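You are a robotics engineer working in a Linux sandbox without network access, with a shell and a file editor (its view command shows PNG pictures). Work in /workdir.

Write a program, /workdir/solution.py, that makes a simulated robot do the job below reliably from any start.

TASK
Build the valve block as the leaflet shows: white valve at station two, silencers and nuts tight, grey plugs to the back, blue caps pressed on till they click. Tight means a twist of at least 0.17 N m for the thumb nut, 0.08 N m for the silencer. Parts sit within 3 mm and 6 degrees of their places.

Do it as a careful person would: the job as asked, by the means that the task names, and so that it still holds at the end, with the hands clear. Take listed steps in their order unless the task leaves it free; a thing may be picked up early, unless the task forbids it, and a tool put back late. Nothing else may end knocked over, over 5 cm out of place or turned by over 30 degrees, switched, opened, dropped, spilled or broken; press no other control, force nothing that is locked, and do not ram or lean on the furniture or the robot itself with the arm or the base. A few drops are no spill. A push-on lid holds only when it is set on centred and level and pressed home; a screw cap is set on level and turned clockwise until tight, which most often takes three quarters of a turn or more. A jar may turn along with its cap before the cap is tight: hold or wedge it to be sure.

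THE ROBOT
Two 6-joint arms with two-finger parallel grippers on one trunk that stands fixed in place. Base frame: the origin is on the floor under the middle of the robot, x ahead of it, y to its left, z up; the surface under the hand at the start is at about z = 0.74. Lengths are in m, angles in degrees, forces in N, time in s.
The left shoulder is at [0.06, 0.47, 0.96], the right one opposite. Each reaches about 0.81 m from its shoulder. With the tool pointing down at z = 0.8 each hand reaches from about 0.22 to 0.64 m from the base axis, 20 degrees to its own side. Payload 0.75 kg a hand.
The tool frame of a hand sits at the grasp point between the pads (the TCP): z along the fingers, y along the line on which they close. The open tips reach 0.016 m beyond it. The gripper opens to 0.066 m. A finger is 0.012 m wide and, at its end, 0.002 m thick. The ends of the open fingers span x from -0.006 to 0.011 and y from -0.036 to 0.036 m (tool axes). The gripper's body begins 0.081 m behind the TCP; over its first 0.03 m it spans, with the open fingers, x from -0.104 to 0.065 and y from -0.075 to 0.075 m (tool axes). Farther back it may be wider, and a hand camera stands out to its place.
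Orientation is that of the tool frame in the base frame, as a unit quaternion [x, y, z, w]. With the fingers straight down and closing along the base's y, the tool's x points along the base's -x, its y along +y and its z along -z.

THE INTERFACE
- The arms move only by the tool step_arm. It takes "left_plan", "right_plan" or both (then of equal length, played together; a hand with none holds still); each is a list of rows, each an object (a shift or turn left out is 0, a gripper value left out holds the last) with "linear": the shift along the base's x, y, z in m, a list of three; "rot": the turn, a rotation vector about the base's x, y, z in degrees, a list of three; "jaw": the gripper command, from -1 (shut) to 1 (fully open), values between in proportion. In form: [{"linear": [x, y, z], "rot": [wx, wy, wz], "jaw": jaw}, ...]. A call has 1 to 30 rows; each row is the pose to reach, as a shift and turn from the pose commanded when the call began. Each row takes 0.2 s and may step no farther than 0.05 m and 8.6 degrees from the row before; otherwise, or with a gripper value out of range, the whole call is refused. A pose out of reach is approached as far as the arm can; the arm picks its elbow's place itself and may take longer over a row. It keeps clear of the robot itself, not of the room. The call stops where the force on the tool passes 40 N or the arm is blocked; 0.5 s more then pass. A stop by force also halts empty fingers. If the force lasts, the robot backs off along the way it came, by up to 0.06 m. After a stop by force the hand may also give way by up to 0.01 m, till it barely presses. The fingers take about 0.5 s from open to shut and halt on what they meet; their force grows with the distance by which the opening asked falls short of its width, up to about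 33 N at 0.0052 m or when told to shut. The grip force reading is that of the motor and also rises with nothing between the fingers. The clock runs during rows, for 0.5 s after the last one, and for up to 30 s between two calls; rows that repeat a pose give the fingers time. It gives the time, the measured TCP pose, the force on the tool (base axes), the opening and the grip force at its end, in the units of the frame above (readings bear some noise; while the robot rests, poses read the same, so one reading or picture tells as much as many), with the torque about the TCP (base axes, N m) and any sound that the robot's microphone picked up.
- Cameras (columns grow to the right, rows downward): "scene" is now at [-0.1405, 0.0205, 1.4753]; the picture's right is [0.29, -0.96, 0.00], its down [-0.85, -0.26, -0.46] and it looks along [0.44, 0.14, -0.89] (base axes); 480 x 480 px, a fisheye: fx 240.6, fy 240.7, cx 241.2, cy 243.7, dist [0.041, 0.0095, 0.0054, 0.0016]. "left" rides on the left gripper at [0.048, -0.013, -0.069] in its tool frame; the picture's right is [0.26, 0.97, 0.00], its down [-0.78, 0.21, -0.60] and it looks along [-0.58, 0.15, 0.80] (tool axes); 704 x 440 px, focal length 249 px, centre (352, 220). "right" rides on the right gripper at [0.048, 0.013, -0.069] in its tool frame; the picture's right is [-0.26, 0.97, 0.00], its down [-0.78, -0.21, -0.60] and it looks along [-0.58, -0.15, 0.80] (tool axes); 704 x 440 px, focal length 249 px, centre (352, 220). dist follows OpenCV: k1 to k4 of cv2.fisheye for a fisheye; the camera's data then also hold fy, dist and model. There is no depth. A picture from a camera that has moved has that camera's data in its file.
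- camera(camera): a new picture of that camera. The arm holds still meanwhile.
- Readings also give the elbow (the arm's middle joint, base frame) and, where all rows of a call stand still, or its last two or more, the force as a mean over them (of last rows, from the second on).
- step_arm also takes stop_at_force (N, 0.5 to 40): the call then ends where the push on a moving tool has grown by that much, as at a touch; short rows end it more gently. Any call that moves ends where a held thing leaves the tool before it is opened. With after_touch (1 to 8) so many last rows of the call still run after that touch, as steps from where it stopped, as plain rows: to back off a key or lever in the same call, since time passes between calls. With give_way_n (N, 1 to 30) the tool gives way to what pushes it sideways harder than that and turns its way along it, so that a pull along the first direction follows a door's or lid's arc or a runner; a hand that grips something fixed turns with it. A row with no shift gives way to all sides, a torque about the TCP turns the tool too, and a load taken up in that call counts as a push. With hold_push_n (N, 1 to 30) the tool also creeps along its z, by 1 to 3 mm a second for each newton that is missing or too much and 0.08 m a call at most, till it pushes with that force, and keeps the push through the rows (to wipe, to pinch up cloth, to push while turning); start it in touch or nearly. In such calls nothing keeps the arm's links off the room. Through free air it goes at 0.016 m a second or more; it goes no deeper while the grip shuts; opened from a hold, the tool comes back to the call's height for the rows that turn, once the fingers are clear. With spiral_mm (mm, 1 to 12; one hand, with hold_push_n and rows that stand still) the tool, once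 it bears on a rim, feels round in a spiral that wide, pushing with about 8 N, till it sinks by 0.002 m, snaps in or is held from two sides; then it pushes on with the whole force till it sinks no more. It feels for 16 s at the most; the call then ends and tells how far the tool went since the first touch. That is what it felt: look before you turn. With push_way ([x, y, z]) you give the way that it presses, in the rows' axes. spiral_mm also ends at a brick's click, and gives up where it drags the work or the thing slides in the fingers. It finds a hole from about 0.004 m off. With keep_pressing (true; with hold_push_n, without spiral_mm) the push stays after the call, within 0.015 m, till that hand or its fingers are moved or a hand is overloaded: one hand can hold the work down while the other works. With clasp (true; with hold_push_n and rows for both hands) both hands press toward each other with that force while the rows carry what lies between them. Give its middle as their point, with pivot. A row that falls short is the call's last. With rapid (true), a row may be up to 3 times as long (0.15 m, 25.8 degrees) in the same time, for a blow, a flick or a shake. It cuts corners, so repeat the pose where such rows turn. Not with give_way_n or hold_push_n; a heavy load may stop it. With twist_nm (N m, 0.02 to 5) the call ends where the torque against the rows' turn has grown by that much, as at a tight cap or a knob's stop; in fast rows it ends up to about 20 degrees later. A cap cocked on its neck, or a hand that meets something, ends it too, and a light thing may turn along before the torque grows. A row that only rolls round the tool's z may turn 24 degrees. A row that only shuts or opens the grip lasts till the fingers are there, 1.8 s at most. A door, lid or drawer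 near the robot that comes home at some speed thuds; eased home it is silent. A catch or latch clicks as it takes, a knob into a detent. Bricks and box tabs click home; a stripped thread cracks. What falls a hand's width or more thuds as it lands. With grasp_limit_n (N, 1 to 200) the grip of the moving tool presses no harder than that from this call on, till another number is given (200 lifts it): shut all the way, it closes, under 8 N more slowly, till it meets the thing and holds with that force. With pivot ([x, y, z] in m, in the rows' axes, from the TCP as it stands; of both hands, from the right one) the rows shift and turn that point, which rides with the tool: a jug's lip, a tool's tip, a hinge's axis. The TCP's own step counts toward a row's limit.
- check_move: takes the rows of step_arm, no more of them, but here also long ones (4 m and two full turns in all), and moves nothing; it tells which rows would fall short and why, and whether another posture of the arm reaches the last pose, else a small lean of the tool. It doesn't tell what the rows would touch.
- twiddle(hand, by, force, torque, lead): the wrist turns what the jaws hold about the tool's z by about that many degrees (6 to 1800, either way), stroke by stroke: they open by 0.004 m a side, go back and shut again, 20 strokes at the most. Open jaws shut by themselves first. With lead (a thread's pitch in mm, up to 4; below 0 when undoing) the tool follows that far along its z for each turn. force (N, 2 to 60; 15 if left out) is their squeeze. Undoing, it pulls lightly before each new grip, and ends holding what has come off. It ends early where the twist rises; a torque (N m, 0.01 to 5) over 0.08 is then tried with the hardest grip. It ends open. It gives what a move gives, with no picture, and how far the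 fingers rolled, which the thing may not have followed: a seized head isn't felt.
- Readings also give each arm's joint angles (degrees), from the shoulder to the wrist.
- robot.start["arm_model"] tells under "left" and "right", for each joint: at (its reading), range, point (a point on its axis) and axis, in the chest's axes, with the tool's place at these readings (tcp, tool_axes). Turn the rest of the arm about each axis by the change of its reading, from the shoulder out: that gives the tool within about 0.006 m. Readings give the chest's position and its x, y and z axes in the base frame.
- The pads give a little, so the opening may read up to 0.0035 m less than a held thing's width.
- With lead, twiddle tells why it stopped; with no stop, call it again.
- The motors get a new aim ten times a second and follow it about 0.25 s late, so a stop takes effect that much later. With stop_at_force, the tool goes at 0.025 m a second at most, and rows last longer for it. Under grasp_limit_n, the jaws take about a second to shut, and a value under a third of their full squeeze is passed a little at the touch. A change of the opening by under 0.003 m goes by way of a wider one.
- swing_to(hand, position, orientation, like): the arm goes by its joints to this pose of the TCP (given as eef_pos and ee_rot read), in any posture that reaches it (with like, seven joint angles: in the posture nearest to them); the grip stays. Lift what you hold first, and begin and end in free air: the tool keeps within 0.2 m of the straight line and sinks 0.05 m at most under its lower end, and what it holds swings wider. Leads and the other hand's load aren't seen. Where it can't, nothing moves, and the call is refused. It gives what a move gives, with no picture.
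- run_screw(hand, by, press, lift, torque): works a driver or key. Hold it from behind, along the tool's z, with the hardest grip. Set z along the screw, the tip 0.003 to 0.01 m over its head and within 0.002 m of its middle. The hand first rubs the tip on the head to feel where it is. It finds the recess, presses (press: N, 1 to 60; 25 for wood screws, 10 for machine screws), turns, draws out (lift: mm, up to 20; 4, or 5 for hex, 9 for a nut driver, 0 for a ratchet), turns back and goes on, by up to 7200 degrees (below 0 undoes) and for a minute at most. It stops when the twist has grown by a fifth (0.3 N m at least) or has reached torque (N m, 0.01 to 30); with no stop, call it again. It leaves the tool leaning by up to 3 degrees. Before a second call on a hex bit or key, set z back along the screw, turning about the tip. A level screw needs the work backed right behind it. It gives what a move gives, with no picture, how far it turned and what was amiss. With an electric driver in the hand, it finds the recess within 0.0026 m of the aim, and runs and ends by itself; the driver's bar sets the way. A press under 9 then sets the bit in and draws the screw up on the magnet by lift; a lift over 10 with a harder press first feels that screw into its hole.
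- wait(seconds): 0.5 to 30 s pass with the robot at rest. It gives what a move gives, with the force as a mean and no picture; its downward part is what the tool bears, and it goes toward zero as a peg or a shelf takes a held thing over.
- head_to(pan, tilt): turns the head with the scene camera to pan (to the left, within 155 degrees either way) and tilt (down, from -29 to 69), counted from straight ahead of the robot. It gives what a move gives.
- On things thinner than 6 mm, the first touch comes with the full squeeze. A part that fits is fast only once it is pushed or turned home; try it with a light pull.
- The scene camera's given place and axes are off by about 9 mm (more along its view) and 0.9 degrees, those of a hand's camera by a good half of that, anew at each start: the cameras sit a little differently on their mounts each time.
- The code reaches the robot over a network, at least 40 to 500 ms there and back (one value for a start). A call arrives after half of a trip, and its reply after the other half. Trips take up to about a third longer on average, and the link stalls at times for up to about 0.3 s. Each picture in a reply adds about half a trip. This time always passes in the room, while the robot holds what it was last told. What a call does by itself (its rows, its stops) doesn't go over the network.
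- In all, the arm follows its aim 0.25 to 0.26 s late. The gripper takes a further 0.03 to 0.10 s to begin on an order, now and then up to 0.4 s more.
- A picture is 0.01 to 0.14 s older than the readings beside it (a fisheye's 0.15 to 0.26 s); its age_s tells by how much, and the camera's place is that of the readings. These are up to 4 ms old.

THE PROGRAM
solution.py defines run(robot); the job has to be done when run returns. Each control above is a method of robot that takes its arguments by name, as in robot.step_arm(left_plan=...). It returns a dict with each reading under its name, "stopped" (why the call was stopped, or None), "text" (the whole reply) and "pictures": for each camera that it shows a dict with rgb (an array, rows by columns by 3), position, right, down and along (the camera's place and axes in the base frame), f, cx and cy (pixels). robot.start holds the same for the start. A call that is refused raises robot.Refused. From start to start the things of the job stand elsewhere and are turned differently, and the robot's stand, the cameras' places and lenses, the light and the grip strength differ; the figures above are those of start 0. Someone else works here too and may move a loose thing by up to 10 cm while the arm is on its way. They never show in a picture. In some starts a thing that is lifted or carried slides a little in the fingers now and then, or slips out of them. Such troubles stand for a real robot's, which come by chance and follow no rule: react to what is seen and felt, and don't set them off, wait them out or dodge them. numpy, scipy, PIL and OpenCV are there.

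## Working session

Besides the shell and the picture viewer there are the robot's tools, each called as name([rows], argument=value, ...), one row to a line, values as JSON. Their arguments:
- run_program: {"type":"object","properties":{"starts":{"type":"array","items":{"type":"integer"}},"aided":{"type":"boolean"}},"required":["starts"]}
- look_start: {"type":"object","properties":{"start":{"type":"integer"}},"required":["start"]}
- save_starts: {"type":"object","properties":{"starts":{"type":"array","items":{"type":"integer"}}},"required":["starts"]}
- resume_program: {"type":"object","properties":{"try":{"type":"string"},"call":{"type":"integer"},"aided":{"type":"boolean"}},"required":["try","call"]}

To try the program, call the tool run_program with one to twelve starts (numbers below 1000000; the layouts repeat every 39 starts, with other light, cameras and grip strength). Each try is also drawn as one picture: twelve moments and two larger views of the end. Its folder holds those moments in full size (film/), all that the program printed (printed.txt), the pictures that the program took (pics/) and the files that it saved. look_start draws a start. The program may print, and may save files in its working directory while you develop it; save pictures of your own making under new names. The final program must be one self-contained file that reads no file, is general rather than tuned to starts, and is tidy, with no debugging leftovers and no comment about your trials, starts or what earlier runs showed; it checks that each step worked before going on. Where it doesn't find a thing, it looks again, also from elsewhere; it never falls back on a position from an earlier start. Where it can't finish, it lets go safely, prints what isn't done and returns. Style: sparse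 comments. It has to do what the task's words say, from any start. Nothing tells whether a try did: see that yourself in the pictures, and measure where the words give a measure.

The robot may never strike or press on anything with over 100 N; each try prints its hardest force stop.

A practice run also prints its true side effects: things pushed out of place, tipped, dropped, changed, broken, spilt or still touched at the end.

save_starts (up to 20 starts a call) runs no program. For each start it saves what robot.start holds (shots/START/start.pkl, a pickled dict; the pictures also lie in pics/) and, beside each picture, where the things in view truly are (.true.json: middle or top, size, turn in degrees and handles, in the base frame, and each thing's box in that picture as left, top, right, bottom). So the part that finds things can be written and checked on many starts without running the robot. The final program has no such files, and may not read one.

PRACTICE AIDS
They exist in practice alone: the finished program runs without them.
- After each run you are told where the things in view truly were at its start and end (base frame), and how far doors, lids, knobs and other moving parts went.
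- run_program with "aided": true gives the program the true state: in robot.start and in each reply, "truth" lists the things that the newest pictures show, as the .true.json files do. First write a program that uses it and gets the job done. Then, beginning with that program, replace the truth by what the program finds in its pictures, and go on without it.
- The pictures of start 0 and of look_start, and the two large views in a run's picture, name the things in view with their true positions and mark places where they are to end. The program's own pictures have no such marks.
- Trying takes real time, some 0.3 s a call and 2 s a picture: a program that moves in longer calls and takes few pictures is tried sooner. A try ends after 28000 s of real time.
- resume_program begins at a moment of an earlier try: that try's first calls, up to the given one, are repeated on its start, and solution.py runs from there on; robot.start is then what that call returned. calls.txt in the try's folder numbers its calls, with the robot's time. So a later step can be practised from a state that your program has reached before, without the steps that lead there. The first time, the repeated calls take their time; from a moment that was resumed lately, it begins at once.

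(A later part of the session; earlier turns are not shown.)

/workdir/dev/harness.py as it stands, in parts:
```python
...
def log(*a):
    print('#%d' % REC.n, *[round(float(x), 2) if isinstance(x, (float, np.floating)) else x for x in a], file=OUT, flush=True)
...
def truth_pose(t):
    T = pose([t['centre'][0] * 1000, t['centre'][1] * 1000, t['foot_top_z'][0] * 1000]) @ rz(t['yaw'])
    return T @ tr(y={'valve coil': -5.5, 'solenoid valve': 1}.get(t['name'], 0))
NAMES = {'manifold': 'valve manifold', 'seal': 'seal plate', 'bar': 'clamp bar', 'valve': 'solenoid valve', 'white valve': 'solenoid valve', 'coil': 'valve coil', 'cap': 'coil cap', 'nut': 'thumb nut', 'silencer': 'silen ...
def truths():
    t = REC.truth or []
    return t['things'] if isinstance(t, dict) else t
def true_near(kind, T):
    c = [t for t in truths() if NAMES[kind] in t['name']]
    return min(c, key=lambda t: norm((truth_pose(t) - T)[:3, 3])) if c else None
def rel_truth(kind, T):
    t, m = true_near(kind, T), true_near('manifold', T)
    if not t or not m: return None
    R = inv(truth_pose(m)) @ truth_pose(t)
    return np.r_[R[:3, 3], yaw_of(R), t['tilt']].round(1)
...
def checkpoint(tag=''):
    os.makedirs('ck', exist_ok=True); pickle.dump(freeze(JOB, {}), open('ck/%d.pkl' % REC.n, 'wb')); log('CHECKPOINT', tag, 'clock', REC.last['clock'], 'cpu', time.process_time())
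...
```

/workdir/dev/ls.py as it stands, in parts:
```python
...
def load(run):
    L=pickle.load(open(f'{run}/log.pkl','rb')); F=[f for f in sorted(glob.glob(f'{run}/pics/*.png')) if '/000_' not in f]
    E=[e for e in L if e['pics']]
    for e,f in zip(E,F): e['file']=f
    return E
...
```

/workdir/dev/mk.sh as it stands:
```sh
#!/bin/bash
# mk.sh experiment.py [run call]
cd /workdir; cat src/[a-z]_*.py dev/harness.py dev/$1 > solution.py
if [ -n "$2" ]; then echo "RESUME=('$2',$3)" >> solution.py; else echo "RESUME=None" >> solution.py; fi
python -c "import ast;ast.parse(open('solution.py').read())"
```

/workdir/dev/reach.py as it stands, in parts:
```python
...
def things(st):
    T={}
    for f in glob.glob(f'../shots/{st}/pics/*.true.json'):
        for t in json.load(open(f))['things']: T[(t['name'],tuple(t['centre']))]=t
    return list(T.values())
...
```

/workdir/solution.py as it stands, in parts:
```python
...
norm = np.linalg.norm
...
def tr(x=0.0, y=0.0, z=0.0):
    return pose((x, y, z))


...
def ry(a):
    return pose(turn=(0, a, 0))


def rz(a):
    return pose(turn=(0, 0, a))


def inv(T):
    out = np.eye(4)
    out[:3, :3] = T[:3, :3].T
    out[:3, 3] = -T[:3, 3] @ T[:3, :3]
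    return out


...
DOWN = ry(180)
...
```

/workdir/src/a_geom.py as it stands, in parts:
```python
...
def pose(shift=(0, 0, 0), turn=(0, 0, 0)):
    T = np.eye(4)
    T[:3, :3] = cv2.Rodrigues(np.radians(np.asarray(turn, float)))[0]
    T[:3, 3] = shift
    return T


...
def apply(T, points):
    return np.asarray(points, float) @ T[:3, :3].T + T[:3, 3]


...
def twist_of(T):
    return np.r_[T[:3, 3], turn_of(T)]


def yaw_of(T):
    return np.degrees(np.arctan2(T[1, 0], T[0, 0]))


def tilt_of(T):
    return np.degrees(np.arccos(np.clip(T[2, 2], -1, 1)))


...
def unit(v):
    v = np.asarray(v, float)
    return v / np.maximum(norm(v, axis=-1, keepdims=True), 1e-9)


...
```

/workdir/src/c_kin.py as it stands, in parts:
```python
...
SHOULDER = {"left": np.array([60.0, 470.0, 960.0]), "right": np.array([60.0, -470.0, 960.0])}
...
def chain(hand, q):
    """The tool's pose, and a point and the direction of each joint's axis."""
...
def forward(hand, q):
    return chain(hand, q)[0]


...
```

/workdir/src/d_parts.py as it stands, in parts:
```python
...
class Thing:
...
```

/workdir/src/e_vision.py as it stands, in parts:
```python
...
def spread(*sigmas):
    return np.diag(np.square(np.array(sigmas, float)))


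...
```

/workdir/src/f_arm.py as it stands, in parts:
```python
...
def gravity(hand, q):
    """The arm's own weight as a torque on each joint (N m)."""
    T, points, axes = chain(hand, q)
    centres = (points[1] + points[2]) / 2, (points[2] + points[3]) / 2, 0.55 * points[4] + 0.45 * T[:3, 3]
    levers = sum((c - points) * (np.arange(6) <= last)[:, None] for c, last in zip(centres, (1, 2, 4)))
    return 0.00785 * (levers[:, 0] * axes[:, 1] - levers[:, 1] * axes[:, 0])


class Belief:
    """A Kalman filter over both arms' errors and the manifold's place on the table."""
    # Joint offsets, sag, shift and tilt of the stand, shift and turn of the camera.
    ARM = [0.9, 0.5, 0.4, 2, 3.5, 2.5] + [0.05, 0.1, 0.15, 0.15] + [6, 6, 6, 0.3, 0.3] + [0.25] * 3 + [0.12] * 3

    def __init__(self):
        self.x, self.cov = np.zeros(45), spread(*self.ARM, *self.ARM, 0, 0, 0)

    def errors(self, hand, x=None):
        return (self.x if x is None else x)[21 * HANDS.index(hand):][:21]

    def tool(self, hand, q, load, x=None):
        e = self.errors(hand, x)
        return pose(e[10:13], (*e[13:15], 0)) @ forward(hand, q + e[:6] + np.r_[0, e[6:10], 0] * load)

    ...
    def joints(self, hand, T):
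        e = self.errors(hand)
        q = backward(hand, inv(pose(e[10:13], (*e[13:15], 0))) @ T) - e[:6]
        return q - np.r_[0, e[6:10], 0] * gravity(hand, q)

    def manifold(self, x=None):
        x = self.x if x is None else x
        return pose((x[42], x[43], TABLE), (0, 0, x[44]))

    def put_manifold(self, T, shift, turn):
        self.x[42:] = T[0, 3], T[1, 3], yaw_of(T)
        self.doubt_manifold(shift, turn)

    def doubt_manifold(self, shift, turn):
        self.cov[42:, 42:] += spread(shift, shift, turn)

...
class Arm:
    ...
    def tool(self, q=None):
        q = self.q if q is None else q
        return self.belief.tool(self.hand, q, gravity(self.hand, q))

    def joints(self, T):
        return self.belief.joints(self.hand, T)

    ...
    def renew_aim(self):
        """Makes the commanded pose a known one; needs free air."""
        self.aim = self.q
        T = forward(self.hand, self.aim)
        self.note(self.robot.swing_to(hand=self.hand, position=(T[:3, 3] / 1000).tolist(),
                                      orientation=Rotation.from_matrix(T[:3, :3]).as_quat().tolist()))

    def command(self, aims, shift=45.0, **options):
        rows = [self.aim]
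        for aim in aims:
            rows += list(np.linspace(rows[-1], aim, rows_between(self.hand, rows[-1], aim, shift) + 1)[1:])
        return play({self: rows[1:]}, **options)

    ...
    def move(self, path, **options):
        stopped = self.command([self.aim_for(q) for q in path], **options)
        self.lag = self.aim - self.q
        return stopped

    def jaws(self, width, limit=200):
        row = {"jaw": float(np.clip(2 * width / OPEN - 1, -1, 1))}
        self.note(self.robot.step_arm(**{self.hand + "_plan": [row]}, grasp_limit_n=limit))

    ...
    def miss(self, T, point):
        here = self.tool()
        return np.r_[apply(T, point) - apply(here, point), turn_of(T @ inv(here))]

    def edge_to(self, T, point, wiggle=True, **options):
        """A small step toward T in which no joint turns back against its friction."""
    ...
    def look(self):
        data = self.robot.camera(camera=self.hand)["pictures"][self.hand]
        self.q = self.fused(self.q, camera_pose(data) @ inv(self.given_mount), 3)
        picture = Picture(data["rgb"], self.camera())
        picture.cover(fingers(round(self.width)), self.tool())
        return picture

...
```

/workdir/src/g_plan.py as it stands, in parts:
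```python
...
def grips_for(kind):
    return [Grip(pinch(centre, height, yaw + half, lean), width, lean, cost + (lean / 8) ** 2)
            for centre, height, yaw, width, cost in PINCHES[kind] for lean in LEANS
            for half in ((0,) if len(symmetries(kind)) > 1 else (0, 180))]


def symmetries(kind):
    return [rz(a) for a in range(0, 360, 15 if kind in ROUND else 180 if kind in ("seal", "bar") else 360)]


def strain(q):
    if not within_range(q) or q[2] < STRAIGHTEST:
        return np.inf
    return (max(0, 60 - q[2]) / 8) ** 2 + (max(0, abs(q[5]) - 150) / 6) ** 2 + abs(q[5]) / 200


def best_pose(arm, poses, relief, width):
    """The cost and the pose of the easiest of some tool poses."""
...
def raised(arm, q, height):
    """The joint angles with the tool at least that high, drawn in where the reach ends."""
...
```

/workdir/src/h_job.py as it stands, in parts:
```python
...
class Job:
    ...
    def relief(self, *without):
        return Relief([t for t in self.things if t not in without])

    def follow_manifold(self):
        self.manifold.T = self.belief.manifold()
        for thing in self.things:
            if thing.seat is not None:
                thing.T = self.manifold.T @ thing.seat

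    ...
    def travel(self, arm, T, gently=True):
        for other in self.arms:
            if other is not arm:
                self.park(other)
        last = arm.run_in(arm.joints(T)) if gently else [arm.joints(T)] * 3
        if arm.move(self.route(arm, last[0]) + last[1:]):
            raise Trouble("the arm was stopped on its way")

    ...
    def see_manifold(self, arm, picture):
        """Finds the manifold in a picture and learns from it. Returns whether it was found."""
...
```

```bash
cd /workdir/dev && cat > ex_common.py <<'E'

def viewpoint(arm, target, distance, yaw, lean):
    R = rz(yaw) @ DOWN @ ry(-lean)
    return pose(target - apply(R @ arm.mount, distance * unit([0, -0.4, 1]))) @ R

def setup(job):
    seen = {}
    def gather():
        for t in truths(): seen[t['name'], tuple(t['centre'])] = t
    gather(); job.belief.put_manifold(truth_pose(true_near('manifold', np.eye(4))), .5, .3); job.follow_manifold()
    for arm in job.arms: arm.renew_aim(); arm.jaws(3)
    for arm in job.arms:
        for x, dist, yaw, lean in ((40, 270, 20, 10), (60, 230, -60, 0), (100, 200, 70, 10), (0, 220, 0, 30), (110, 190, 140, 0)):
            tg = min((apply(job.manifold.T, (s * x, 0, 30)) for s in (-1, 1)), key=lambda p: norm(p - SHOULDER[arm.hand])); d = tg - SHOULDER[arm.hand]
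            T = viewpoint(arm, tg, dist, np.degrees(np.arctan2(d[1], d[0])) + yaw * (1 if arm.hand == 'left' else -1), lean)
            if strain(arm.joints(T)) < 99:
                job.travel(arm, T, False); log('cal', job.see_manifold(arm, arm.look())); gather()
        log(arm.hand, job.belief.errors(arm.hand))
    for t in seen.values():
        k = [k for k, n in NAMES.items() if n == t['name']]
        if k and k[0] != 'manifold': job.things.append(Thing(k[0], truth_pose(t))); log(k[0], t['centre'], t['yaw'], t['tilt'])
    checkpoint('setup')

def plan(job, thing, seat):
    rel = job.relief(thing); best = (np.inf,); S = symmetries(thing.kind)
    for arm in job.arms:
        for g in grips_for(thing.kind):
            if g.cost >= best[0]: continue
            c1, A = best_pose(arm, [thing.T @ s @ g.T for s in S], rel, min(OPEN, g.width + 18))
            if c1 + g.cost >= best[0]: continue
            c2, B = best_pose(arm, [job.manifold.T @ seat @ s @ g.T for s in S], rel, g.width + 6)
            if c1 + c2 + g.cost < best[0]: best = (c1 + c2 + g.cost, arm, g, A, B, thing)
    return best

def see_part(job, arm, thing, pic):
    rnd = thing.kind in ROUND
    f = pic.fit(thing.shape, thing.T, spread(3, 3, 1, .3, .3, .01 if rnd else 3), (8, 6, 4, 3, 2, 2))
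    log('part', thing.kind, f.quality, int(f.seen), twist_of(inv(thing.T) @ f.T)); thing.T = f.T

def see_held(job, arm, pic):
    t = arm.held; T = arm.tool() @ arm.grip; rnd = t.kind in ROUND
    f = pic.fit(t.shape, T, spread(2, 2, 2, 2, 2, .01 if rnd else 2), (8, 6, 4, 3, 2, 2, 2))
    log('held', t.kind, f.quality, int(f.seen), twist_of(inv(T) @ f.T)); arm.grip = inv(arm.tool()) @ f.T; t.T = f.T

def pick(job, arm, thing, g, A):
    G = inv(thing.T) @ A; log('PICK', thing.kind, arm.hand, 'lean', g.lean, 'w', g.width, arm.joints(A))
    arm.jaws(OPEN if g.width > 30 else 56); job.travel(arm, tr(z=55) @ A); see_part(job, arm, thing, arm.look())
    arm.jaws(min(OPEN, g.width + 18))
    for z in (25, 8, 0): arm.edge_to(tr(z=z) @ thing.T @ G, PAD); log(' miss', z, arm.miss(tr(z=z) @ thing.T @ G, PAD))
    see_part(job, arm, thing, arm.look())
    arm.jaws(0); log('shut', arm.width, arm.miss(thing.T @ G, PAD)); arm.held, arm.grip = thing, inv(arm.tool()) @ thing.T
    arm.move([raised(arm, arm.q, arm.tool()[2, 3] + z) for z in (10, 25, 40, 40, 40)]); see_held(job, arm, arm.look()); log('lifted', arm.width)
    return G

def state(job, arm, seat, tag):
    t = arm.held; p = arm.look(); see_held(job, arm, p); job.see_manifold(arm, p); t.T = arm.tool() @ arm.grip
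    R = inv(job.manifold.T @ seat) @ t.T
    log(tag, 'est', R[:3, 3], yaw_of(R), tilt_of(R), 'truth', rel_truth(t.kind, t.T), 'F', arm.force, 'w', arm.width)

def goal(job, arm, seat, z):
    t = arm.held; now = arm.tool() @ arm.grip; T = job.manifold.T @ seat @ tr(z=z); a = yaw_of(inv(T) @ now)
    return T @ rz(a if t.kind in ROUND else 180 * round(a / 180)) @ inv(arm.grip)

def hover(job, arm, seat, B, off=(0, 0)):
    t = arm.held; L = LEAD_IN[t.kind]; log('PLACE', arm.joints(B))
    job.travel(arm, tr(z=L + 16) @ B); job.belief.doubt_manifold(.5, .2); state(job, arm, seat, 'hover')
    for z in (10, 6, 3):
        T = goal(job, arm, seat @ tr(*off), L + z); arm.edge_to(T, arm.grip[:3, 3]); log(' miss', z, arm.miss(T, arm.grip[:3, 3]))
    state(job, arm, seat, 'over')

def lower(job, arm, seat, dz, n):
    T0 = forward(arm.hand, arm.aim); d = arm.joints(tr(z=-dz) @ arm.tool()) - arm.joints(arm.tool())
    for k in range(n):
        arm.command([arm.aim + d / 2, arm.aim + d]); R = inv(job.manifold.T @ seat) @ arm.tool() @ arm.grip; log('  down', R[:3, 3], 'F', arm.force, 'lag', arm.aim - arm.q)

def release(job, arm, seat):
    t = arm.held; arm.jaws(min(OPEN, arm.width + 10)); arm.held = None; t.seat = seat; job.follow_manifold()
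    arm.move([raised(arm, arm.q, arm.tool()[2, 3] + z) for z in (10, 25, 45, 45, 45)]); arm.renew_aim(); p = arm.look(); job.belief.doubt_manifold(.7, .3); job.see_manifold(arm, p); see_part(job, arm, t, p)
    log('RELEASED', t.kind, seat[:3, 3], 'truth', rel_truth(t.kind, t.T))

def choose(job, kind, seat):
    return min((plan(job, t, seat) for t in job.things if t.seat is None and t.kind == kind.split()[-1]), key=lambda p: p[0])
E
cat > ex1.py <<'E'
exec(open('/workdir/dev/ex_common.py').read())
def main(job):
    setup(job)
    for kind, seat in [STEPS[2], STEPS[3], STEPS[4]]:
        c, arm, g, A, B, thing = choose(job, kind, seat)
        pick(job, arm, thing, g, A); hover(job, arm, seat, B); checkpoint('over')
        lower(job, arm, seat, 4, (LEAD_IN[kind] + 14) // 4); state(job, arm, seat, 'down'); checkpoint('down'); release(job, arm, seat); checkpoint(kind)
E
./mk.sh ex1.py
```

```text
(no output)
```

run_program(starts=[8], aided=true)

```text
start 8: the program ran to its end; ended at 189 s after 110 calls; force stops 0; side effects: none; picture: runs/011_start8/film.png
truly, at the start (base frame, m): valve manifold middle [0.412, -0.042, 0.785], turned -92.0 degrees; seal plate middle [0.53, -0.37, 0.757], turned -86.0 degrees; clamp bar middle [0.46, -0.375, 0.76], turned -86.0 degrees; solenoid valve middle [0.498, 0.251, 0.772], turned 105.0 degrees; valve coil middle [0.485, 0.175, 0.754], turned -140.0 degrees; solenoid valve middle [0.526, 0.091, 0.772], turned 73.0 degrees; valve coil middle [0.414, 0.352, 0.754], turned 113.0 degrees; solenoid valve middle [0.351, 0.255, 0.772], turned 174.0 degrees; valve coil middle [0.277, 0.354, 0.754], turned 50.0 degrees; solenoid valve middle [0.594, 0.364, 0.772], turned 6.0 degrees; valve coil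 middle [0.662, 0.242, 0.754], turned -177.0 degrees; coil cap middle [0.293, 0.127, 0.746], turned -172.0 degrees; coil cap middle [0.247, -0.035, 0.746], turned 103.0 degrees; coil cap middle [0.27, -0.072, 0.746], turned 100.0 degrees; coil cap middle [0.306, -0.041, 0.746], turned 92.0 degrees; thumb nut middle [0.299, -0.13, 0.747], turned -33.0 degrees
truly, at the end (base frame, m): valve manifold middle [0.412, -0.042, 0.785], turned -92.0 degrees; seal plate middle [0.413, -0.042, 0.772], turned -92.0 degrees; clamp bar middle [0.46, -0.375, 0.76], turned -86.0 degrees; solenoid valve middle [0.498, 0.251, 0.772], turned 105.0 degrees; valve coil middle [0.485, 0.175, 0.754], turned -140.0 degrees; solenoid valve middle [0.526, 0.091, 0.772], turned 73.0 degrees; valve coil middle [0.414, 0.352, 0.754], turned 113.0 degrees; solenoid valve middle [0.414, 0.017, 0.806], turned -92.0 degrees; valve coil middle [0.277, 0.354, 0.754], turned 50.0 degrees; solenoid valve middle [0.416, -0.062, 0.793], turned -92.0 degrees; coil cap middle [0.247, -0.035, 0.746], turned 103.0 degrees; coil cap middle [0.27, -0.072, 0.746], turned 100.0 degrees; coil cap middle [0.306, -0.041, 0.746], turned 92.0 degrees; silencer middle [0.382, -0.266, 0.766], turned 60.0 degrees; silencer middle [0.292, -0.267, 0.759], turned -107.0 degrees; silencer holder middle [0.37, -0.288, 0.747], turned -120.0 degrees
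```

```bash
cd /workdir; cat $(ls -d runs/* | tail -1)/out.txt | cut -c1-220
```

```text
#7 manifold left q 0.75 seen 805 [-7.14  4.59 -3.32  1.66  2.07 -2.84]
#7 cal True
#9 manifold left q 0.86 seen 337 [ 1.91 -0.34  1.12 -0.3  -0.21 -0.09]
#9 cal True
#11 manifold left q 0.77 seen 398 [-0.48  0.33  0.07 -0.02 -0.01  0.03]
#11 cal True
#13 manifold left q 0.83 seen 541 [-0.74  1.2  -0.27  0.18  0.15  0.18]
#13 cal True
#15 manifold left q 0.82 seen 253 [-0.02  0.28  0.02 -0.01  0.   -0.  ]
#15 cal True
#15 left [-0.06  0.07 -0.21 -1.37 -0.62 -2.81  0.02 -0.06  0.   -0.04 -3.81  1.24  4.16 -0.2   0.27 -0.01 -0.06 -0.02  0.14 -0.04 -0.03]
#18 manifold right q 0.8 seen 804 [16.73 16.26 -4.23  3.51 -4.28  3.09]
#18 cal True
#20 manifold right q 0.92 seen 314 [-1.73  0.38  0.64 -0.12  0.04 -0.  ]
#20 cal True
#22 manifold right q 0.76 seen 381 [0.22 1.16 0.47 0.17 0.02 0.  ]
#22 cal True
#24 manifold right q 0.85 seen 603 [ 0.1  -0.69 -0.09  0.01  0.    0.02]
#24 cal True
#26 manifold right q 0.92 seen 249 [-0.19  0.18  0.1  -0.02 -0.03 -0.  ]
#26 cal True
#26 right [-1.2  -0.08 -0.25  5.   -1.09  0.53  0.02 -0.03  0.04 -0.05 -5.94 -0.08  2.76  0.28  0.11  0.03 -0.03 -0.02  0.1   0.   -0.  ]
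#26 seal [0.53, -0.37, 0.757] -86.0 0
#26 bar [0.46, -0.375, 0.76] -86.0 0
#26 valve [0.498, 0.251, 0.772] 105.0 0
#26 coil [0.485, 0.175, 0.754] -140.0 0
#26 valve [0.526, 0.091, 0.772] 73.0 0
#26 coil [0.414, 0.352, 0.754] 113.0 0
#26 valve [0.351, 0.255, 0.772] 174.0 0
#26 coil [0.277, 0.354, 0.754] 50.0 0
#26 valve [0.594, 0.364, 0.772] 6.0 0
#26 coil [0.662, 0.242, 0.754] -177.0 0
#26 cap [0.293, 0.127, 0.746] -172.0 0
#26 cap [0.247, -0.035, 0.746] 103.0 0
#26 cap [0.27, -0.072, 0.746] 100.0 0
#26 cap [0.306, -0.041, 0.746] 92.0 0
#26 nut [0.299, -0.13, 0.747] -33.0 0
#26 silencer [0.382, -0.266, 0.766] 60.0 0
#26 silencer [0.292, -0.267, 0.759] -107.0 0
#26 CHECKPOINT setup clock 64.5 cpu 3.69
#26 PICK seal right lean 0 w 56 [ 14.02  41.4   84.9   -5.36  55.01 -81.49]
#30 part seal 0.95 312 [-2.08  0.2   0.49  0.    0.02  0.05]
#32  miss 25 [ 1.95 -0.95 -2.31  0.32 -0.33  0.43]
#33  miss 8 [-0.59 -0.28  2.1   0.6   0.16  0.01]
#34  miss 0 [ 1.47  0.62  1.25  0.83 -0.45 -0.24]
#35 part seal 0.78 284 [-0.21 -0.07  0.5  -0.02 -0.13  0.03]
#36 shut 55.1 [ 1.16  0.84  2.08  0.69 -0.39 -0.21]
#38 held seal 0.78 270 [ 1.12 -1.27  0.04 -0.37  0.39  0.01]
#38 lifted 55.1
#38 PLACE [ 51.94  55.06  54.78  -5.27  71.67 -37.83]
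#40 held seal 0.77 269 [ 0.1  -0.01 -0.   -0.09  0.08 -0.01]
#40 manifold right q 0.56 seen 76 [ 0.05  0.24 -0.14 -0.   -0.01  0.02]
#40 hover est [-1.07  2.26 40.71] -0.02 2.13 truth [-0.1  2.  68.  -0.   2. ] F [-2.7 -3.3  1.8] w 55.1
#41  miss 10 [ 1.46  1.45  2.9  -0.34  0.04  0.17]
#42  miss 6 [-0.01 -0.67 -0.66 -0.88  0.46  0.05]
#43  miss 3 [-0.42 -0.77 -0.12 -0.77  0.6   0.04]
#44 held seal 0.78 271 [-0.87 -0.   -0.07  0.17 -0.41 -0.05]
#44 manifold right q 0.76 seen 177 [-0.06 -0.17  0.03 -0.02  0.   -0.03]
#44 over est [-1.42  0.28 13.09] -0.04 0.81 truth [ 0.  0. 42. -0.  1.] F [-4.4 -7.2  0.9] w 55.1
#44 CHECKPOINT over clock 94.1 cpu 4.31
#45   down [-1.21  0.32 10.2 ] F [-2.9 -5.6  3.4] lag [ 0.1  -0.41 -0.41 -0.12 -0.3   0.13]
#46   down [-0.77  0.44  4.97] F [-6.6 -8.6  2.2] lag [ 0.1  -0.59 -0.3  -0.02 -0.37  0.03]
#47   down [-1.2   0.76  4.79] F [ -9.2 -11.    6.2] lag [ 0.1  -0.3  -0.11 -0.02 -0.74  0.04]
#48   down [-1.3   0.86  4.76] F [ -7.3 -10.4  12. ] lag [ 0.1   0.02  0.05 -0.02 -1.21  0.05]
#49   down [-1.3   0.86  4.76] F [ -7.3 -11.9  15.7] lag [ 0.09  0.37  0.17 -0.03 -1.67  0.16]
#50   down [-1.29  0.97  4.79] F [-2.4 -5.2 22.1] lag [ 0.1   0.77  0.18 -0.03 -2.02  0.16]
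#51 held seal 0.75 271 [-0.03  0.09 -0.04 -0.19 -0.03 -0.02]
#51 manifold right q 0.63 seen 232 [-0.19  0.34  0.02 -0.02 -0.02  0.01]
#51 down est [-1.09  0.77  4.79] 0.03 0.68 truth [-0.  1. 33. -0.  1.] F [-2.4 -5.2 22.1] w 55.1
#51 CHECKPOINT down clock 101.3 cpu 4.43
#55 manifold right q 0.73 seen 340 [-0.04  0.23  0.04 -0.01 -0.02  0.15]
#55 part seal 0.8 316 [-0.12  0.2   0.11  0.   -0.05  0.01]
#55 RELEASED seal [ 0.  0. 30.] truth [ 0.  0. 30. -0.  0.]
#55 CHECKPOINT seal clock 105.5 cpu 4.56
#55 PICK valve left lean 0 w 22 [-37.52  25.11 117.09   1.88  38.48  61.04]
#59 part valve 0.64 231 [-0.14 -2.19  0.21  0.   -0.11  0.54]
#61  miss 25 [ 2.05 -0.67  0.01 -0.06 -0.02 -0.19]
#62  miss 8 [ 3.06 -1.9   2.22 -0.62 -0.57 -0.12]
#63  miss 0 [-2.56 -0.75 -1.16  0.22  0.51  0.08]
#64 part valve 0.39 217 [-0.02  0.19  0.08  0.02 -0.05  0.04]
#65 shut 21.5 [-2.66 -1.17 -0.99  0.1   0.63  0.4 ]
#67 held valve 0.45 177 [-2.28 -0.43 -0.77 -0.05 -0.12 -0.27]
#67 lifted 21.5
#67 PLACE [-51.96  57.99  44.55   1.7   78.22 -47.36]
#69 held valve 0.6 179 [ 0.02 -1.6   1.94  0.21  0.06  0.15]
#69 manifold left q 0.64 seen 278 [ 0.07 -0.5  -0.14 -0.03  0.02 -0.13]
#69 hover est [ 3.54  0.81 34.6 ] 0.27 1.76 truth [-57.1   2.   68.   -0.    2. ] F [-6.4  7.8  0. ] w 21.5
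#70  miss 10 [ 1.38 -0.74  2.05  0.23 -0.24 -0.22]
#71  miss 6 [-1.12  0.26 -0.27  0.68  0.08 -0.17]
#72  miss 3 [-0.55 -0.52 -0.35  0.45 -0.2  -0.22]
#73 held valve 0.54 176 [ 0.   -0.35  0.86  1.03  0.24 -0.21]
#73 manifold left q 0.59 seen 229 [-0.01  0.02 -0.05 -0.01 -0.02  0.02]
#73 over est [-0.38 -0.02  9.84] 0.02 0.84 truth [-60.1   1.9  43.   -0.    1. ] F [-6.1  6.8 -0.2] w 21.5
#73 CHECKPOINT over clock 139.5 cpu 5.44
#74   down [-0.61 -0.11  7.58] F [-0.5  1.5  1.8] lag [ 0.07 -0.64 -0.13 -0.08 -0.5   0.39]
#75   down [ 0.24 -0.49  4.3 ] F [-3.2  2.8  2.8] lag [ 0.07 -0.57 -0.13  0.12 -0.45  0.19]
#76   down [ 0.18 -0.38  1.88] F [-0.3  0.   4.8] lag [ 0.06 -0.35 -0.26  0.12 -0.45  0.19]
#77   down [ 0.5  -0.23  0.99] F [ 4.8 -7.4 13.9] lag [ 0.04  0.04 -0.42  0.21 -0.47  0.09]
#78   down [ 0.59 -0.23  0.99] F [-7.7  7.8 13.8] lag [ 0.04  0.31 -0.17  0.21 -0.97  0.09]
#79 held valve 0.52 178 [-0.79 -0.61  0.12 -0.69  1.47  0.29]
#79 manifold left q 0.56 seen 218 [ 0.02  0.36 -0.   -0.05 -0.02  0.01]
#79 down est [ 0.11 -0.96  0.87] -0.02 0.78 truth [-59.1   1.9  34.   -0.    0. ] F [-7.7  7.8 13.8] w 21.5
#79 CHECKPOINT down clock 145.6 cpu 5.56
#83 manifold left q 0.63 seen 242 [-0.31 -0.23  0.   -0.03  0.   -0.05]
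#83 part valve 0.53 198 [-0.01 -1.53  1.34 -0.03  0.02 -0.52]
#83 RELEASED valve [-60.   0.  34.] truth [-60.    0.9  34.   -0.    0. ]
#83 CHECKPOINT valve clock 149.8 cpu 5.68
#83 PICK valve left lean 16 w 54 [-13.51  42.99  82.54   9.94  40.27 -22.42]
#86 part valve 0.34 222 [ 1.37 -2.97  0.71 -0.04 -0.01 -0.05]
#88  miss 25 [ 2.9   0.18  0.82  0.23 -0.29 -0.02]
#89  miss 8 [ 1.38 -0.81  3.55  0.44 -0.24  0.21]
#90  miss 0 [-0.74 -0.81 -1.7   0.88  0.3  -0.14]
#91 part valve 0.48 198 [-0.2   0.29  0.03 -0.15 -0.04  0.48]
#92 shut 55.5 [-1.26 -1.28 -1.71  0.61  0.26  0.23]
#94 held valve 0.53 180 [ 0.7   0.54  0.2  -0.08 -0.73  0.22]
#94 lifted 55.5
#94 PLACE [-51.2   54.35  52.98 -10.18  61.73  48.19]
#96 held valve 0.54 180 [ 0.32  0.59 -0.1   0.47 -0.17 -0.24]
#96 manifold left q 0.67 seen 204 [ 0.11 -0.35 -0.05 -0.02  0.03  0.03]
#96 hover est [ 2.85  2.93 32.17] 0.27 2.41 truth [-18.1   3.4  65.   -0.    2. ] F [-6.8  8.6  0. ] w 55.5
#97  miss 10 [ 0.34 -0.79  0.12  0.64  0.94  0.27]
#98  miss 6 [ 1.07 -0.41  1.15  0.62  0.48 -0.26]
#99  miss 3 [-1.29  1.71 -1.7   1.25  0.95 -0.06]
#100 held valve 0.55 180 [ 0.   -0.   -0.09 -0.02  0.12 -0.19]
#100 manifold left q 0.68 seen 190 [-0.03  0.   -0.09 -0.02  0.03  0.02]
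#100 over est [ 1.98  1.38 10.4 ] -0.14 1.51 truth [-18.1   2.4  44.   -0.    1. ] F [-2.3  2.4  2.3] w 55.5
#100 CHECKPOINT over clock 178.2 cpu 6.43
#101   down [2.34 2.57 8.04] F [ 0.2 -1.9  1.6] lag [ 0.09 -0.4  -0.48 -0.26  0.17  0.08]
#102   down [2.39 2.75 7.66] F [-7.1  9.   5.6] lag [ 0.06 -0.12 -0.32 -0.23 -0.22  0.2 ]
#103   down [3.32 3.36 7.46] F [-0.6  1.2  8.2] lag [ 0.05  0.14 -0.13 -0.18 -0.41  0.32]
#104   down [4.62 4.24 7.2 ] F [ 2.6 -1.7 11.5] lag [ 0.02  0.41 -0.   -0.02 -0.42  0.33]
#105   down [5.77 4.82 6.94] F [ 0.1 -0.5 11.7] lag [ 0.    0.7   0.1   0.12 -0.47  0.45]
#106 held valve 0.49 180 [-0.88 -0.05  0.26 -0.08  1.06 -1.15]
#106 manifold left q 0.71 seen 195 [ 0.01  0.11 -0.03 -0.02  0.01  0.02]
#106 down est [5.26 4.61 7.09] -0.87 2.02 truth [-14.2   5.5  40.   -0.    2. ] F [ 0.1 -0.5 11.7] w 55.5
#106 CHECKPOINT down clock 184.2 cpu 6.56
#110 manifold left q 0.6 seen 238 [-0.01  0.   -0.   -0.01  0.01 -0.03]
#110 part valve 0.19 213 [ 0.21 -0.64  0.23  0.02  0.01  1.99]
#110 RELEASED valve [-20.   0.  34.] truth [-59.    0.9  34.   -0.    0. ]
#110 CHECKPOINT white valve clock 188.4 cpu 6.68
```

```bash
cd /workdir/dev && cat > lib.py <<'E'
import os,glob,pickle,json,sys
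os.environ['OMP_NUM_THREADS']='1'
exec(''.join(open(f).read() for f in sorted(glob.glob('/workdir/src/[a-z]_*.py'))))
np.set_printoptions(linewidth=220,suppress=True,precision=2)
def rundir(n,st='*'): return sorted(glob.glob(f'/workdir/runs/{int(n):03d}_start{st}'))[0]
def loadlog(n,st='*'): return pickle.load(open(rundir(n,st)+'/log.pkl','rb'))
def jt(m):
    T,p,a=chain(m['hand'],m['q']); return np.cross(a,T[:3,3]-p)@m['force']/1000+a@m['torque']
E
python - <<'E'
from lib import *
M=loadlog(11)['moves']
for m in M:
    print('%3d'%m['n'],m['hand'][0],'%2d'%len(m['aims']),'daim',np.clip(m['aims'][-1]-m['aim0'],-9,9),'lag',m['aims'][-1]-m['q'],'tau',-jt(m),'g',gravity(m['hand'],m['q'])[1:5])
E
```

```text
  5 r 25 daim [-9.  -9.   9.   0.2 -9.  -9. ] lag [-0.6  -1.12 -0.38  0.   -0.29 -0.31] tau [-0.15 -0.04  2.66 -0.22  1.57 -0.01] g [ 3.29  3.43  0.   -0.01]
  6 l  8 daim [-6.47  9.   -9.    4.22 -9.    9.  ] lag [-0.12 -1.15  0.21  0.05 -0.67  0.23] tau [-0.13 -1.42 -3.88  0.14 -2.92  0.03] g [ 7.74  3.64 -0.05  0.12]
  8 l 14 daim [ 5.73  9.   -9.   -2.1   9.    9.  ] lag [ 0.22 -0.86  0.14 -0.15 -0.4   0.06] tau [ 0.62 -1.62 -3.81  0.26 -3.4   0.04] g [ 8.7   3.53 -0.03  0.  ]
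 10 l 20 daim [-4.34 -8.82  9.    9.   -9.   -9.  ] lag [-0.18 -2.65  0.2   0.35 -0.43 -0.66] tau [ 0.21  0.69  3.98 -0.21  3.1  -0.02] g [ 8.21  3.45 -0.13  0.  ]
 12 l 14 daim [-0.41 -9.    9.   -9.   -9.    9.  ] lag [-0.02 -2.63  0.49 -0.57 -0.91  0.74] tau [ 0.    0.23  3.48 -0.11  1.88 -0.06] g [ 7.05  3.41 -0.02  0.33]
 14 l 22 daim [ 7.56  9.   -9.   -0.7   9.   -9.  ] lag [ 0.04 -0.42 -0.62 -0.07 -0.01 -0.36] tau [-0.18 -1.35 -3.75 -0.08 -2.65 -0.09] g [ 8.27  3.48 -0.02  0.  ]
 16 l 28 daim [ 9.   -9.    9.   -0.31 -2.52  9.  ] lag [ 0.5  -1.62 -0.08 -0.07  0.22  0.54] tau [0.25 0.27 2.59 0.16 1.33 0.03] g [ 3.24  3.42 -0.02 -0.01]
 17 r 27 daim [ 9.    9.   -9.   -4.48 -9.    9.  ] lag [-0.09 -0.33 -0.65 -0.08 -0.31 -0.21] tau [ 0.6  -1.07 -3.65  0.05 -2.34 -0.03] g [6.39 3.55 0.05 0.12]
 19 r 14 daim [-5.74  9.   -9.   -0.76  9.   -9.  ] lag [-0.05 -0.16 -0.81 -0.04  0.14 -0.29] tau [-0.12 -0.99 -3.15 -0.29 -2.17 -0.03] g [ 7.56  3.47  0.06 -0.  ]
 21 r 20 daim [ 5.25 -6.38  9.   -9.   -9.    9.  ] lag [ 0.19 -2.31 -0.13 -0.34 -0.    0.21] tau [-1.08  0.27  3.46 -0.07  2.31  0.01] g [ 7.    3.24  0.16 -0.01]
 23 r 14 daim [-0.17 -9.    9.    9.   -9.   -9.  ] lag [ 0.05 -2.25  0.33 -0.41 -0.56  0.38] tau [-0.23 -0.77  1.75 -0.04  0.98 -0.  ] g [5.96 3.18 0.02 0.33]
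 25 r 22 daim [-6.99  9.   -9.   -0.22  9.    9.  ] lag [-0.16 -0.13 -0.97 -0.    0.24  0.06] tau [-0.31 -0.95 -3.38 -0.23 -1.97  0.05] g [ 7.08  3.29  0.06 -0.01]
 29 r 33 daim [-9.    6.42  0.86 -0.04 -7.44 -9.  ] lag [ 0.15 -0.19 -0.11  0.04 -0.11  0.29] tau [0.45 1.58 1.64 0.2  0.41 0.01] g [ 7.42  3.13  0.05 -0.  ]
 32 r  3 daim [ 0.36  4.18  1.25  0.   -3.71  0.78] lag [-0.11 -0.02  0.05  0.23 -0.5  -0.23] tau [ 0.13  1.78  1.78  0.03  0.45 -0.03] g [ 7.53  2.95  0.05 -0.02]
 33 r  3 daim [ 0.    2.17  0.22 -0.78 -2.61  0.1 ] lag [-0.12 -0.31  0.16 -0.06 -0.13 -0.03] tau [-0.03  1.5   1.34 -0.02  0.27 -0.03] g [ 7.6   2.87  0.05 -0.02]
 34 r  3 daim [ 0.    0.6   0.18 -0.08 -0.72  0.09] lag [-0.1  -0.55  0.34 -0.04 -0.64  0.27] tau [ 0.25  1.02 -0.24  0.18 -0.71  0.03] g [ 7.62  2.83  0.05 -0.03]
 37 r  5 daim [ 0.12 -5.17 -1.45  0.07  5.61 -0.37] lag [-0.   -2.79 -0.52 -0.08  0.06  0.1 ] tau [ 0.13 -2.53 -1.46 -0.06  0.07 -0.01] g [ 7.53  2.93  0.05 -0.04]
 39 r 26 daim [ 9.    9.   -9.    0.86  9.    9.  ] lag [ 0.08 -0.24 -0.64  0.11  0.    0.16] tau [ 0.07  0.41 -0.68 -0.1  -0.86 -0.04] g [ 8.74  3.4   0.06 -0.  ]
 41 r  3 daim [ 0.33  2.2   0.   -0.52 -0.88  0.44] lag [ 0.11 -0.55 -0.55 -0.01 -0.28  0.1 ] tau [ 1.52 -1.99 -4.37  0.28 -3.22 -0.  ] g [ 8.79  3.34  0.07 -0.03]
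 42 r  3 daim [ 0.04  0.11  0.   -0.2  -0.63 -0.02] lag [ 0.14 -0.48 -0.54 -0.22 -0.18  0.19] tau [ 0.57  0.37 -1.23  0.14 -1.49  0.05] g [ 8.8   3.34  0.07 -0.02]
 43 r  3 daim [ 0.02  0.38  0.   -0.18 -0.16  0.03] lag [ 0.12 -0.48 -0.5  -0.21  0.    0.12] tau [ 0.67 -0.87 -2.18  0.08 -1.66  0.02] g [ 8.81  3.34  0.07 -0.02]
 45 r  2 daim [-0.    0.35  0.12 -0.   -0.47  0.01] lag [ 0.1  -0.41 -0.41 -0.12 -0.3   0.13] tau [ 0.78  0.61 -1.11  0.17 -1.5   0.01] g [ 8.81  3.33  0.07 -0.02]
 46 r  2 daim [-0.    0.35  0.12 -0.   -0.47  0.01] lag [ 0.1  -0.59 -0.3  -0.02 -0.37  0.03] tau [ 0.26 -0.91 -2.85  0.01 -2.42  0.01] g [ 8.82  3.32  0.07 -0.02]
 47 r  2 daim [-0.    0.35  0.12 -0.   -0.47  0.01] lag [ 0.1  -0.3  -0.11 -0.02 -0.74  0.04] tau [-0.02  0.68 -2.8  -0.24 -3.16  0.04] g [ 8.82  3.32  0.07 -0.02]
 48 r  2 daim [-0.    0.35  0.12 -0.   -0.47  0.01] lag [ 0.1   0.02  0.05 -0.02 -1.21  0.05] tau [ 0.59  4.06 -0.86 -0.03 -3.02  0.05] g [ 8.82  3.32  0.07 -0.02]
 49 r  2 daim [-0.    0.35  0.12 -0.   -0.47  0.01] lag [ 0.09  0.37  0.17 -0.03 -1.67  0.16] tau [ 1.09  5.73 -0.37  0.17 -3.47  0.11] g [ 8.82  3.32  0.07 -0.02]
 50 r  2 daim [-0.    0.35  0.12 -0.   -0.47  0.01] lag [ 0.1   0.77  0.18 -0.03 -2.02  0.16] tau [ 0.76 10.45  3.57  0.08 -2.13  0.18] g [ 8.82  3.32  0.07 -0.02]
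 53 r  5 daim [-0.35 -6.04 -2.61 -0.36  6.71 -0.5 ] lag [-0.01 -2.72 -1.31 -0.08  0.58  0.16] tau [ 0.2  -2.93 -1.58  0.01  0.06  0.  ] g [ 8.77  3.38  0.07 -0.03]
 57 r 30 daim [-9.   -9.    9.    1.28  1.89  6.97] lag [-0.56 -1.74  0.03  0.16  0.29 -0.23] tau [-0.22  0.17  2.79  0.07  1.76 -0.01] g [ 3.33  3.42  0.06 -0.02]
 58 l 24 daim [-9.    9.   -1.11  0.38 -9.    9.  ] lag [ 0.13 -0.04 -0.01  0.   -0.3   0.21] tau [-0.02  1.15  1.48 -0.09  0.32 -0.04] g [ 5.41  2.64 -0.01  0.  ]
 61 l  3 daim [ 0.47  4.89  1.56  0.06 -5.02 -0.15] lag [ 0.23  0.07 -0.28  0.07  0.16  0.36] tau [0.04 1.36 1.21 0.09 0.21 0.04] g [ 5.54  2.34 -0.01 -0.01]
 62 l  3 daim [ 0.15  2.67  0.    0.   -2.79  0.28] lag [ 0.37 -0.3  -0.25 -0.13 -0.4   0.74] tau [ 0.34  0.43 -1.1   0.25 -0.93  0.07] g [ 5.66  2.18 -0.01 -0.02]
 63 l  3 daim [ 0.11  0.88  0.    0.12 -1.79  0.26] lag [ 0.09 -0.12 -0.26 -0.01 -0.09  0.39] tau [ 0.01  0.88 -0.23  0.02 -0.59  0.  ] g [ 5.7   2.17 -0.01 -0.  ]
 66 l  5 daim [-0.15 -6.75 -0.81  0.11  6.71 -0.2 ] lag [-0.07 -2.28 -0.56 -0.01  0.22 -0.2 ] tau [-0.39 -2.31 -1.37 -0.07  0.18  0.03] g [ 5.52  2.39 -0.01 -0.02]
 68 l 25 daim [-9.    9.   -9.   -0.38  9.   -9.  ] lag [ 0.1  -0.56 -0.27  0.   -0.24 -0.06] tau [ 0.07 -1.19 -2.42  0.   -1.98  0.02] g [ 9.01  3.5  -0.02  0.  ]
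 70 l  3 daim [ 0.16  1.87  0.    0.   -0.46  0.39] lag [ 0.17 -0.66 -0.47  0.01 -0.21  0.23] tau [ 0.18 -0.71 -1.78 -0.   -1.65 -0.  ] g [ 9.05  3.46 -0.02 -0.02]
 71 l  3 daim [ 0.06  0.19  0.    0.   -0.5   0.27] lag [ 0.09 -0.62 -0.48  0.03  0.    0.3 ] tau [ 0.22 -2.49 -4.06  0.21 -2.97  0.02] g [ 9.06  3.46 -0.02 -0.01]
 72 l  3 daim [ 0.    0.33  0.   -0.2  -0.03  0.19] lag [ 0.05 -0.65 -0.37 -0.09 -0.14  0.49] tau [ 0.27 -1.38 -2.32  0.03 -1.74  0.02] g [ 9.06  3.45 -0.02 -0.01]
 74 l  2 daim [ 0.    0.27  0.24  0.   -0.51  0.  ] lag [ 0.07 -0.64 -0.13 -0.08 -0.5   0.39] tau [-0.32  0.52 -0.15 -0.18 -0.6  -0.01] g [ 9.07  3.45 -0.02 -0.02]
 75 l  2 daim [ 0.    0.27  0.24  0.   -0.51  0.  ] lag [ 0.07 -0.57 -0.13  0.12 -0.45  0.19] tau [ 0.39  0.6  -0.65  0.13 -1.22  0.03] g [ 9.07  3.45 -0.02 -0.01]
 76 l  2 daim [ 0.    0.27  0.24  0.   -0.51  0.  ] lag [ 0.06 -0.35 -0.26  0.12 -0.45  0.19] tau [ 0.07  2.33  0.94 -0.07 -0.46  0.06] g [ 9.07  3.44 -0.02 -0.01]
 77 l  2 daim [ 0.    0.27  0.24  0.   -0.51  0.  ] lag [ 0.04  0.04 -0.42  0.21 -0.47  0.09] tau [0.46 8.84 5.79 0.09 1.16 0.03] g [ 9.06  3.44 -0.02 -0.01]
 78 l  2 daim [ 0.    0.27  0.24  0.   -0.51  0.  ] lag [ 0.04  0.31 -0.17  0.21 -0.97  0.09] tau [ 0.61  5.86  0.74  0.18 -2.61  0.04] g [ 9.06  3.44 -0.02 -0.01]
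 81 l  5 daim [ 0.09 -4.   -3.28 -0.11  5.93  0.09] lag [ 0.02 -2.25 -2.17 -0.11  0.82 -0.22] tau [ 0.21 -2.55 -1.34  0.11  0.11 -0.01] g [ 9.02  3.46 -0.02 -0.03]
 85 l 26 daim [ 9.   -9.    9.    7.44 -9.    9.  ] lag [ 0.28 -0.26 -0.07 -0.24 -0.28  0.57] tau [ 0.86  1.97  1.71  0.05  0.45 -0.06] g [ 7.75  3.34 -0.07  0.18]
 88 l  3 daim [ 0.08  4.37  0.75  0.   -3.44 -0.19] lag [ 0.3  -0.16 -0.44 -0.06  0.06  0.48] tau [ 0.04  2.13  2.   -0.15  0.59 -0.02] g [ 7.85  3.15 -0.06  0.17]
 89 l  3 daim [ 0.2   1.91  0.    0.   -2.43 -0.08] lag [ 0.24 -0.55 -0.4   0.05  0.06  0.11] tau [-0.7   0.29 -1.44 -0.17 -1.24 -0.02] g [ 7.92  3.08 -0.06  0.17]
 90 l  3 daim [ 0.    0.55  0.    0.   -0.95 -0.3 ] lag [ 0.09 -0.36 -0.43  0.27  0.11  0.  ] tau [ 0.15  0.85 -0.23  0.01 -0.55 -0.01] g [ 7.94  3.07 -0.06  0.17]
 93 l  5 daim [-0.07 -5.39 -0.69 -0.7   4.77  0.7 ] lag [ 0.08 -2.98 -0.83 -0.35  0.35  0.4 ] tau [-0.   -3.53 -2.17  0.09 -0.29 -0.02] g [ 7.85  3.16 -0.06  0.16]
 95 l 30 daim [-9.  9. -9. -9.  9.  9.] lag [ 0.01 -0.77 -0.09 -0.06 -0.18  0.17] tau [ 0.3  -1.12 -2.64 -0.18 -1.91 -0.06] g [8.94 3.59 0.11 0.14]
 97 l  3 daim [ 0.04  1.58  0.   -0.34  0.    0.44] lag [ 0.07 -0.47 -0.66 -0.29  0.24 -0.09] tau [-0.13  2.33  2.04  0.06  0.73  0.01] g [8.95 3.54 0.11 0.13]
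 98 l  3 daim [ 0.09  0.42  0.   -0.35 -0.91 -0.03] lag [ 0.13 -0.63 -0.53 -0.34 -0.44  0.28] tau [ 0.07 -2.56 -4.76 -0.39 -3.28 -0.03] g [8.97 3.53 0.11 0.12]
 99 l  3 daim [ 0.06  0.2   0.   -0.07 -0.37  0.39] lag [ 0.12 -0.53 -0.47 -0.23 -0.06  0.17] tau [ 0.32  0.7  -0.36  0.03 -0.78 -0.02] g [8.98 3.54 0.11 0.13]
101 l  2 daim [ 0.    0.31  0.18 -0.05 -0.48  0.12] lag [ 0.09 -0.4  -0.48 -0.26  0.17  0.08] tau [ 0.66  0.99  0.75  0.16  0.13 -0.05] g [8.99 3.54 0.11 0.14]
102 l  2 daim [ 0.    0.31  0.18 -0.05 -0.48  0.12] lag [ 0.06 -0.12 -0.32 -0.23 -0.22  0.2 ] tau [ 0.29  1.55 -1.48  0.04 -2.17  0.02] g [8.99 3.54 0.11 0.14]
103 l  2 daim [ 0.    0.31  0.18 -0.05 -0.48  0.12] lag [ 0.05  0.14 -0.13 -0.18 -0.41  0.32] tau [-0.06  4.34  1.9   0.22 -0.38  0.02] g [8.99 3.54 0.11 0.14]
104 l  2 daim [ 0.    0.31  0.18 -0.05 -0.48  0.12] lag [ 0.02  0.41 -0.   -0.02 -0.42  0.33] tau [-0.59  6.9   4.08  0.34  0.5   0.03] g [9.   3.54 0.11 0.14]
105 l  2 daim [ 0.    0.31  0.18 -0.05 -0.48  0.12] lag [ 0.    0.7   0.1   0.12 -0.47  0.45] tau [ 0.22  6.62  3.42  0.52 -0.03  0.04] g [9.   3.55 0.11 0.15]
108 l  5 daim [-0.04 -4.8  -2.28  0.63  5.31 -1.31] lag [ 0.02 -2.89 -0.7  -0.17 -0.08 -0.35] tau [ 0.72 -2.94 -1.89  0.06 -0.37 -0.04] g [8.96 3.56 0.11 0.12]
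```

```bash
cd /workdir; head -8 runs/010_start10/out.txt; python - <<'E'
import pickle
L=pickle.load(open('/workdir/runs/011_start8/log.pkl','rb'))['log']
print(L[0]['r']['text']); print(L[32]['r']['text']); print(L[32]['k'])
E
```

```text
[-0.32  0.17 -0.24  0.19  0.39 -0.12] 4.9
5 [ 0.   0.   0.7  0.7  3.3  6.   6.   6.   8.7  8.7 11.3 12.  12.  14. ] [-0.    0.26  0.28  0.2   0.5   2.1 ]
0 [ 0.1  0.1 -0.1  0.1  1.7  2.2  5.   5.5  8.5  8.8  9.1  9.5 10.  10. ] [ 0.3   0.02 -0.02  0.1   0.28  0.  ]
3 [ 0.   0.1  0.1 -0.3 -0.1  1.1  1.1  2.4  3.5  3.5  3.5  3.5  3.6  4.9] [ 0.29  0.09 -0.07  0.39  0.03  0.4 ]
4 [-0.3 -0.3 -0.2  2.3  2.3  2.4  5.8  6.3  6.3  6.   6.1  6.4 12.  11.9] [-0.05  0.06  0.08  0.68  0.96 -0.2 ]
2 [-0.1 -0.2 -0.1  2.7  2.3  2.3  2.3  3.7  3.5  3.7  5.3  6.4  7.2  7.7] [ 0.04  0.02  0.46  0.01 -0.02  0.  ]
pitch [  0.3   0.4  -2.2  -2.7  -2.6  -7.2  -7.3  -7.3 -11.6 -11.5 -11.7 -15.6 -16.2 -16.4]
band
clock: 1.1
left_eef_pos: [0.3224, 0.1465, 1.022]
left_ee_rot: [0.001, 1.0, 0.007, -0.004]
left_contact_force: [0.1, -0.7, 3.3]
left_ft_torque: [-0.01, 0.0, 0.01]
left_gripper_width: 0.0659
left_grasp_force: 0.1
left_joint angles: [50.9, 12.0, 0.0, 81.7, 0.0, 87.2, 50.8]
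left_elbow: [0.1361, 0.376, 1.2408]
right_eef_pos: [0.2726, -0.1, 1.067]
right_ee_rot: [0.0, 1.0, -0.007, -0.002]
right_contact_force: [-3.8, -5.5, -3.9]
right_ft_torque: [0.13, -0.16, -0.01]
right_gripper_width: 0.0659
right_grasp_force: 0.0
right_joint angles: [60.2, 14.1, 0.0, 70.2, -0.2, 96.5, 60.2]
right_elbow: [0.125, -0.3569, 1.236]
chest position: [-0.0, -0.0, 0.96]
chest axes: [[1.0, 0.0, 0.0], [0.0, 1.0, 0.0], [0.0, 0.0, 1.0]]
head pan, tilt: [-19.8, 47.4]
clock: 78.3
left_eef_pos: [0.2947, 0.6167, 0.9957]
left_ee_rot: [0.026, 1.0, 0.007, -0.011]
left_contact_force: [1.6, 0.7, 0.2]
left_ft_torque: [0.0, 0.08, 0.03]
left_gripper_width: 0.0022
left_grasp_force: 0.1
left_joint angles: [-31.0, -13.6, 0.0, 117.1, -1.4, 77.1, -33.6]
left_elbow: [0.0491, 0.4641, 1.266]
right_eef_pos: [0.531, -0.366, 0.7752]
right_ee_rot: [0.757, -0.652, 0.03, 0.033]
right_contact_force: [2.4, 0.7, 2.6]
right_ft_torque: [-0.01, 0.22, -0.05]
right_gripper_width: 0.0659
right_grasp_force: 0.2
right_joint angles: [14.5, 40.9, 0.0, 84.5, -6.1, 55.9, -80.6]
right_elbow: [0.294, -0.409, 1.1482]
right joints allow a turn about the tool's z of: [250.0, -90.0]
chest position: [-0.0, -0.0, 0.96]
chest axes: [[1.0, 0.0, 0.0], [0.0, 1.0, 0.0], [0.0, 0.0, 1.0]]
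head pan, tilt: [-19.8, 47.4]
{'right_plan': [{'linear': [0.0016371934566050187, -0.0014270792758304084, -0.019203700563351845], 'rot': [-0.44270826338041375, -0.20292132094366885, 2.0472995251612125]}, {'linear': [0.0016371934566050187, -0.0014270792758304084, -0.019203700563351845], 'rot': [-0.43665061245620806, -0.3316546386702413, 0.5528397638188246]}, {'linear': [0.0016371934566050187, -0.0014270792758304084, -0.019203700563351845], 'rot': [-0.43665061245620806, -0.3316546386702413, 0.5528397638188246]}]}
```

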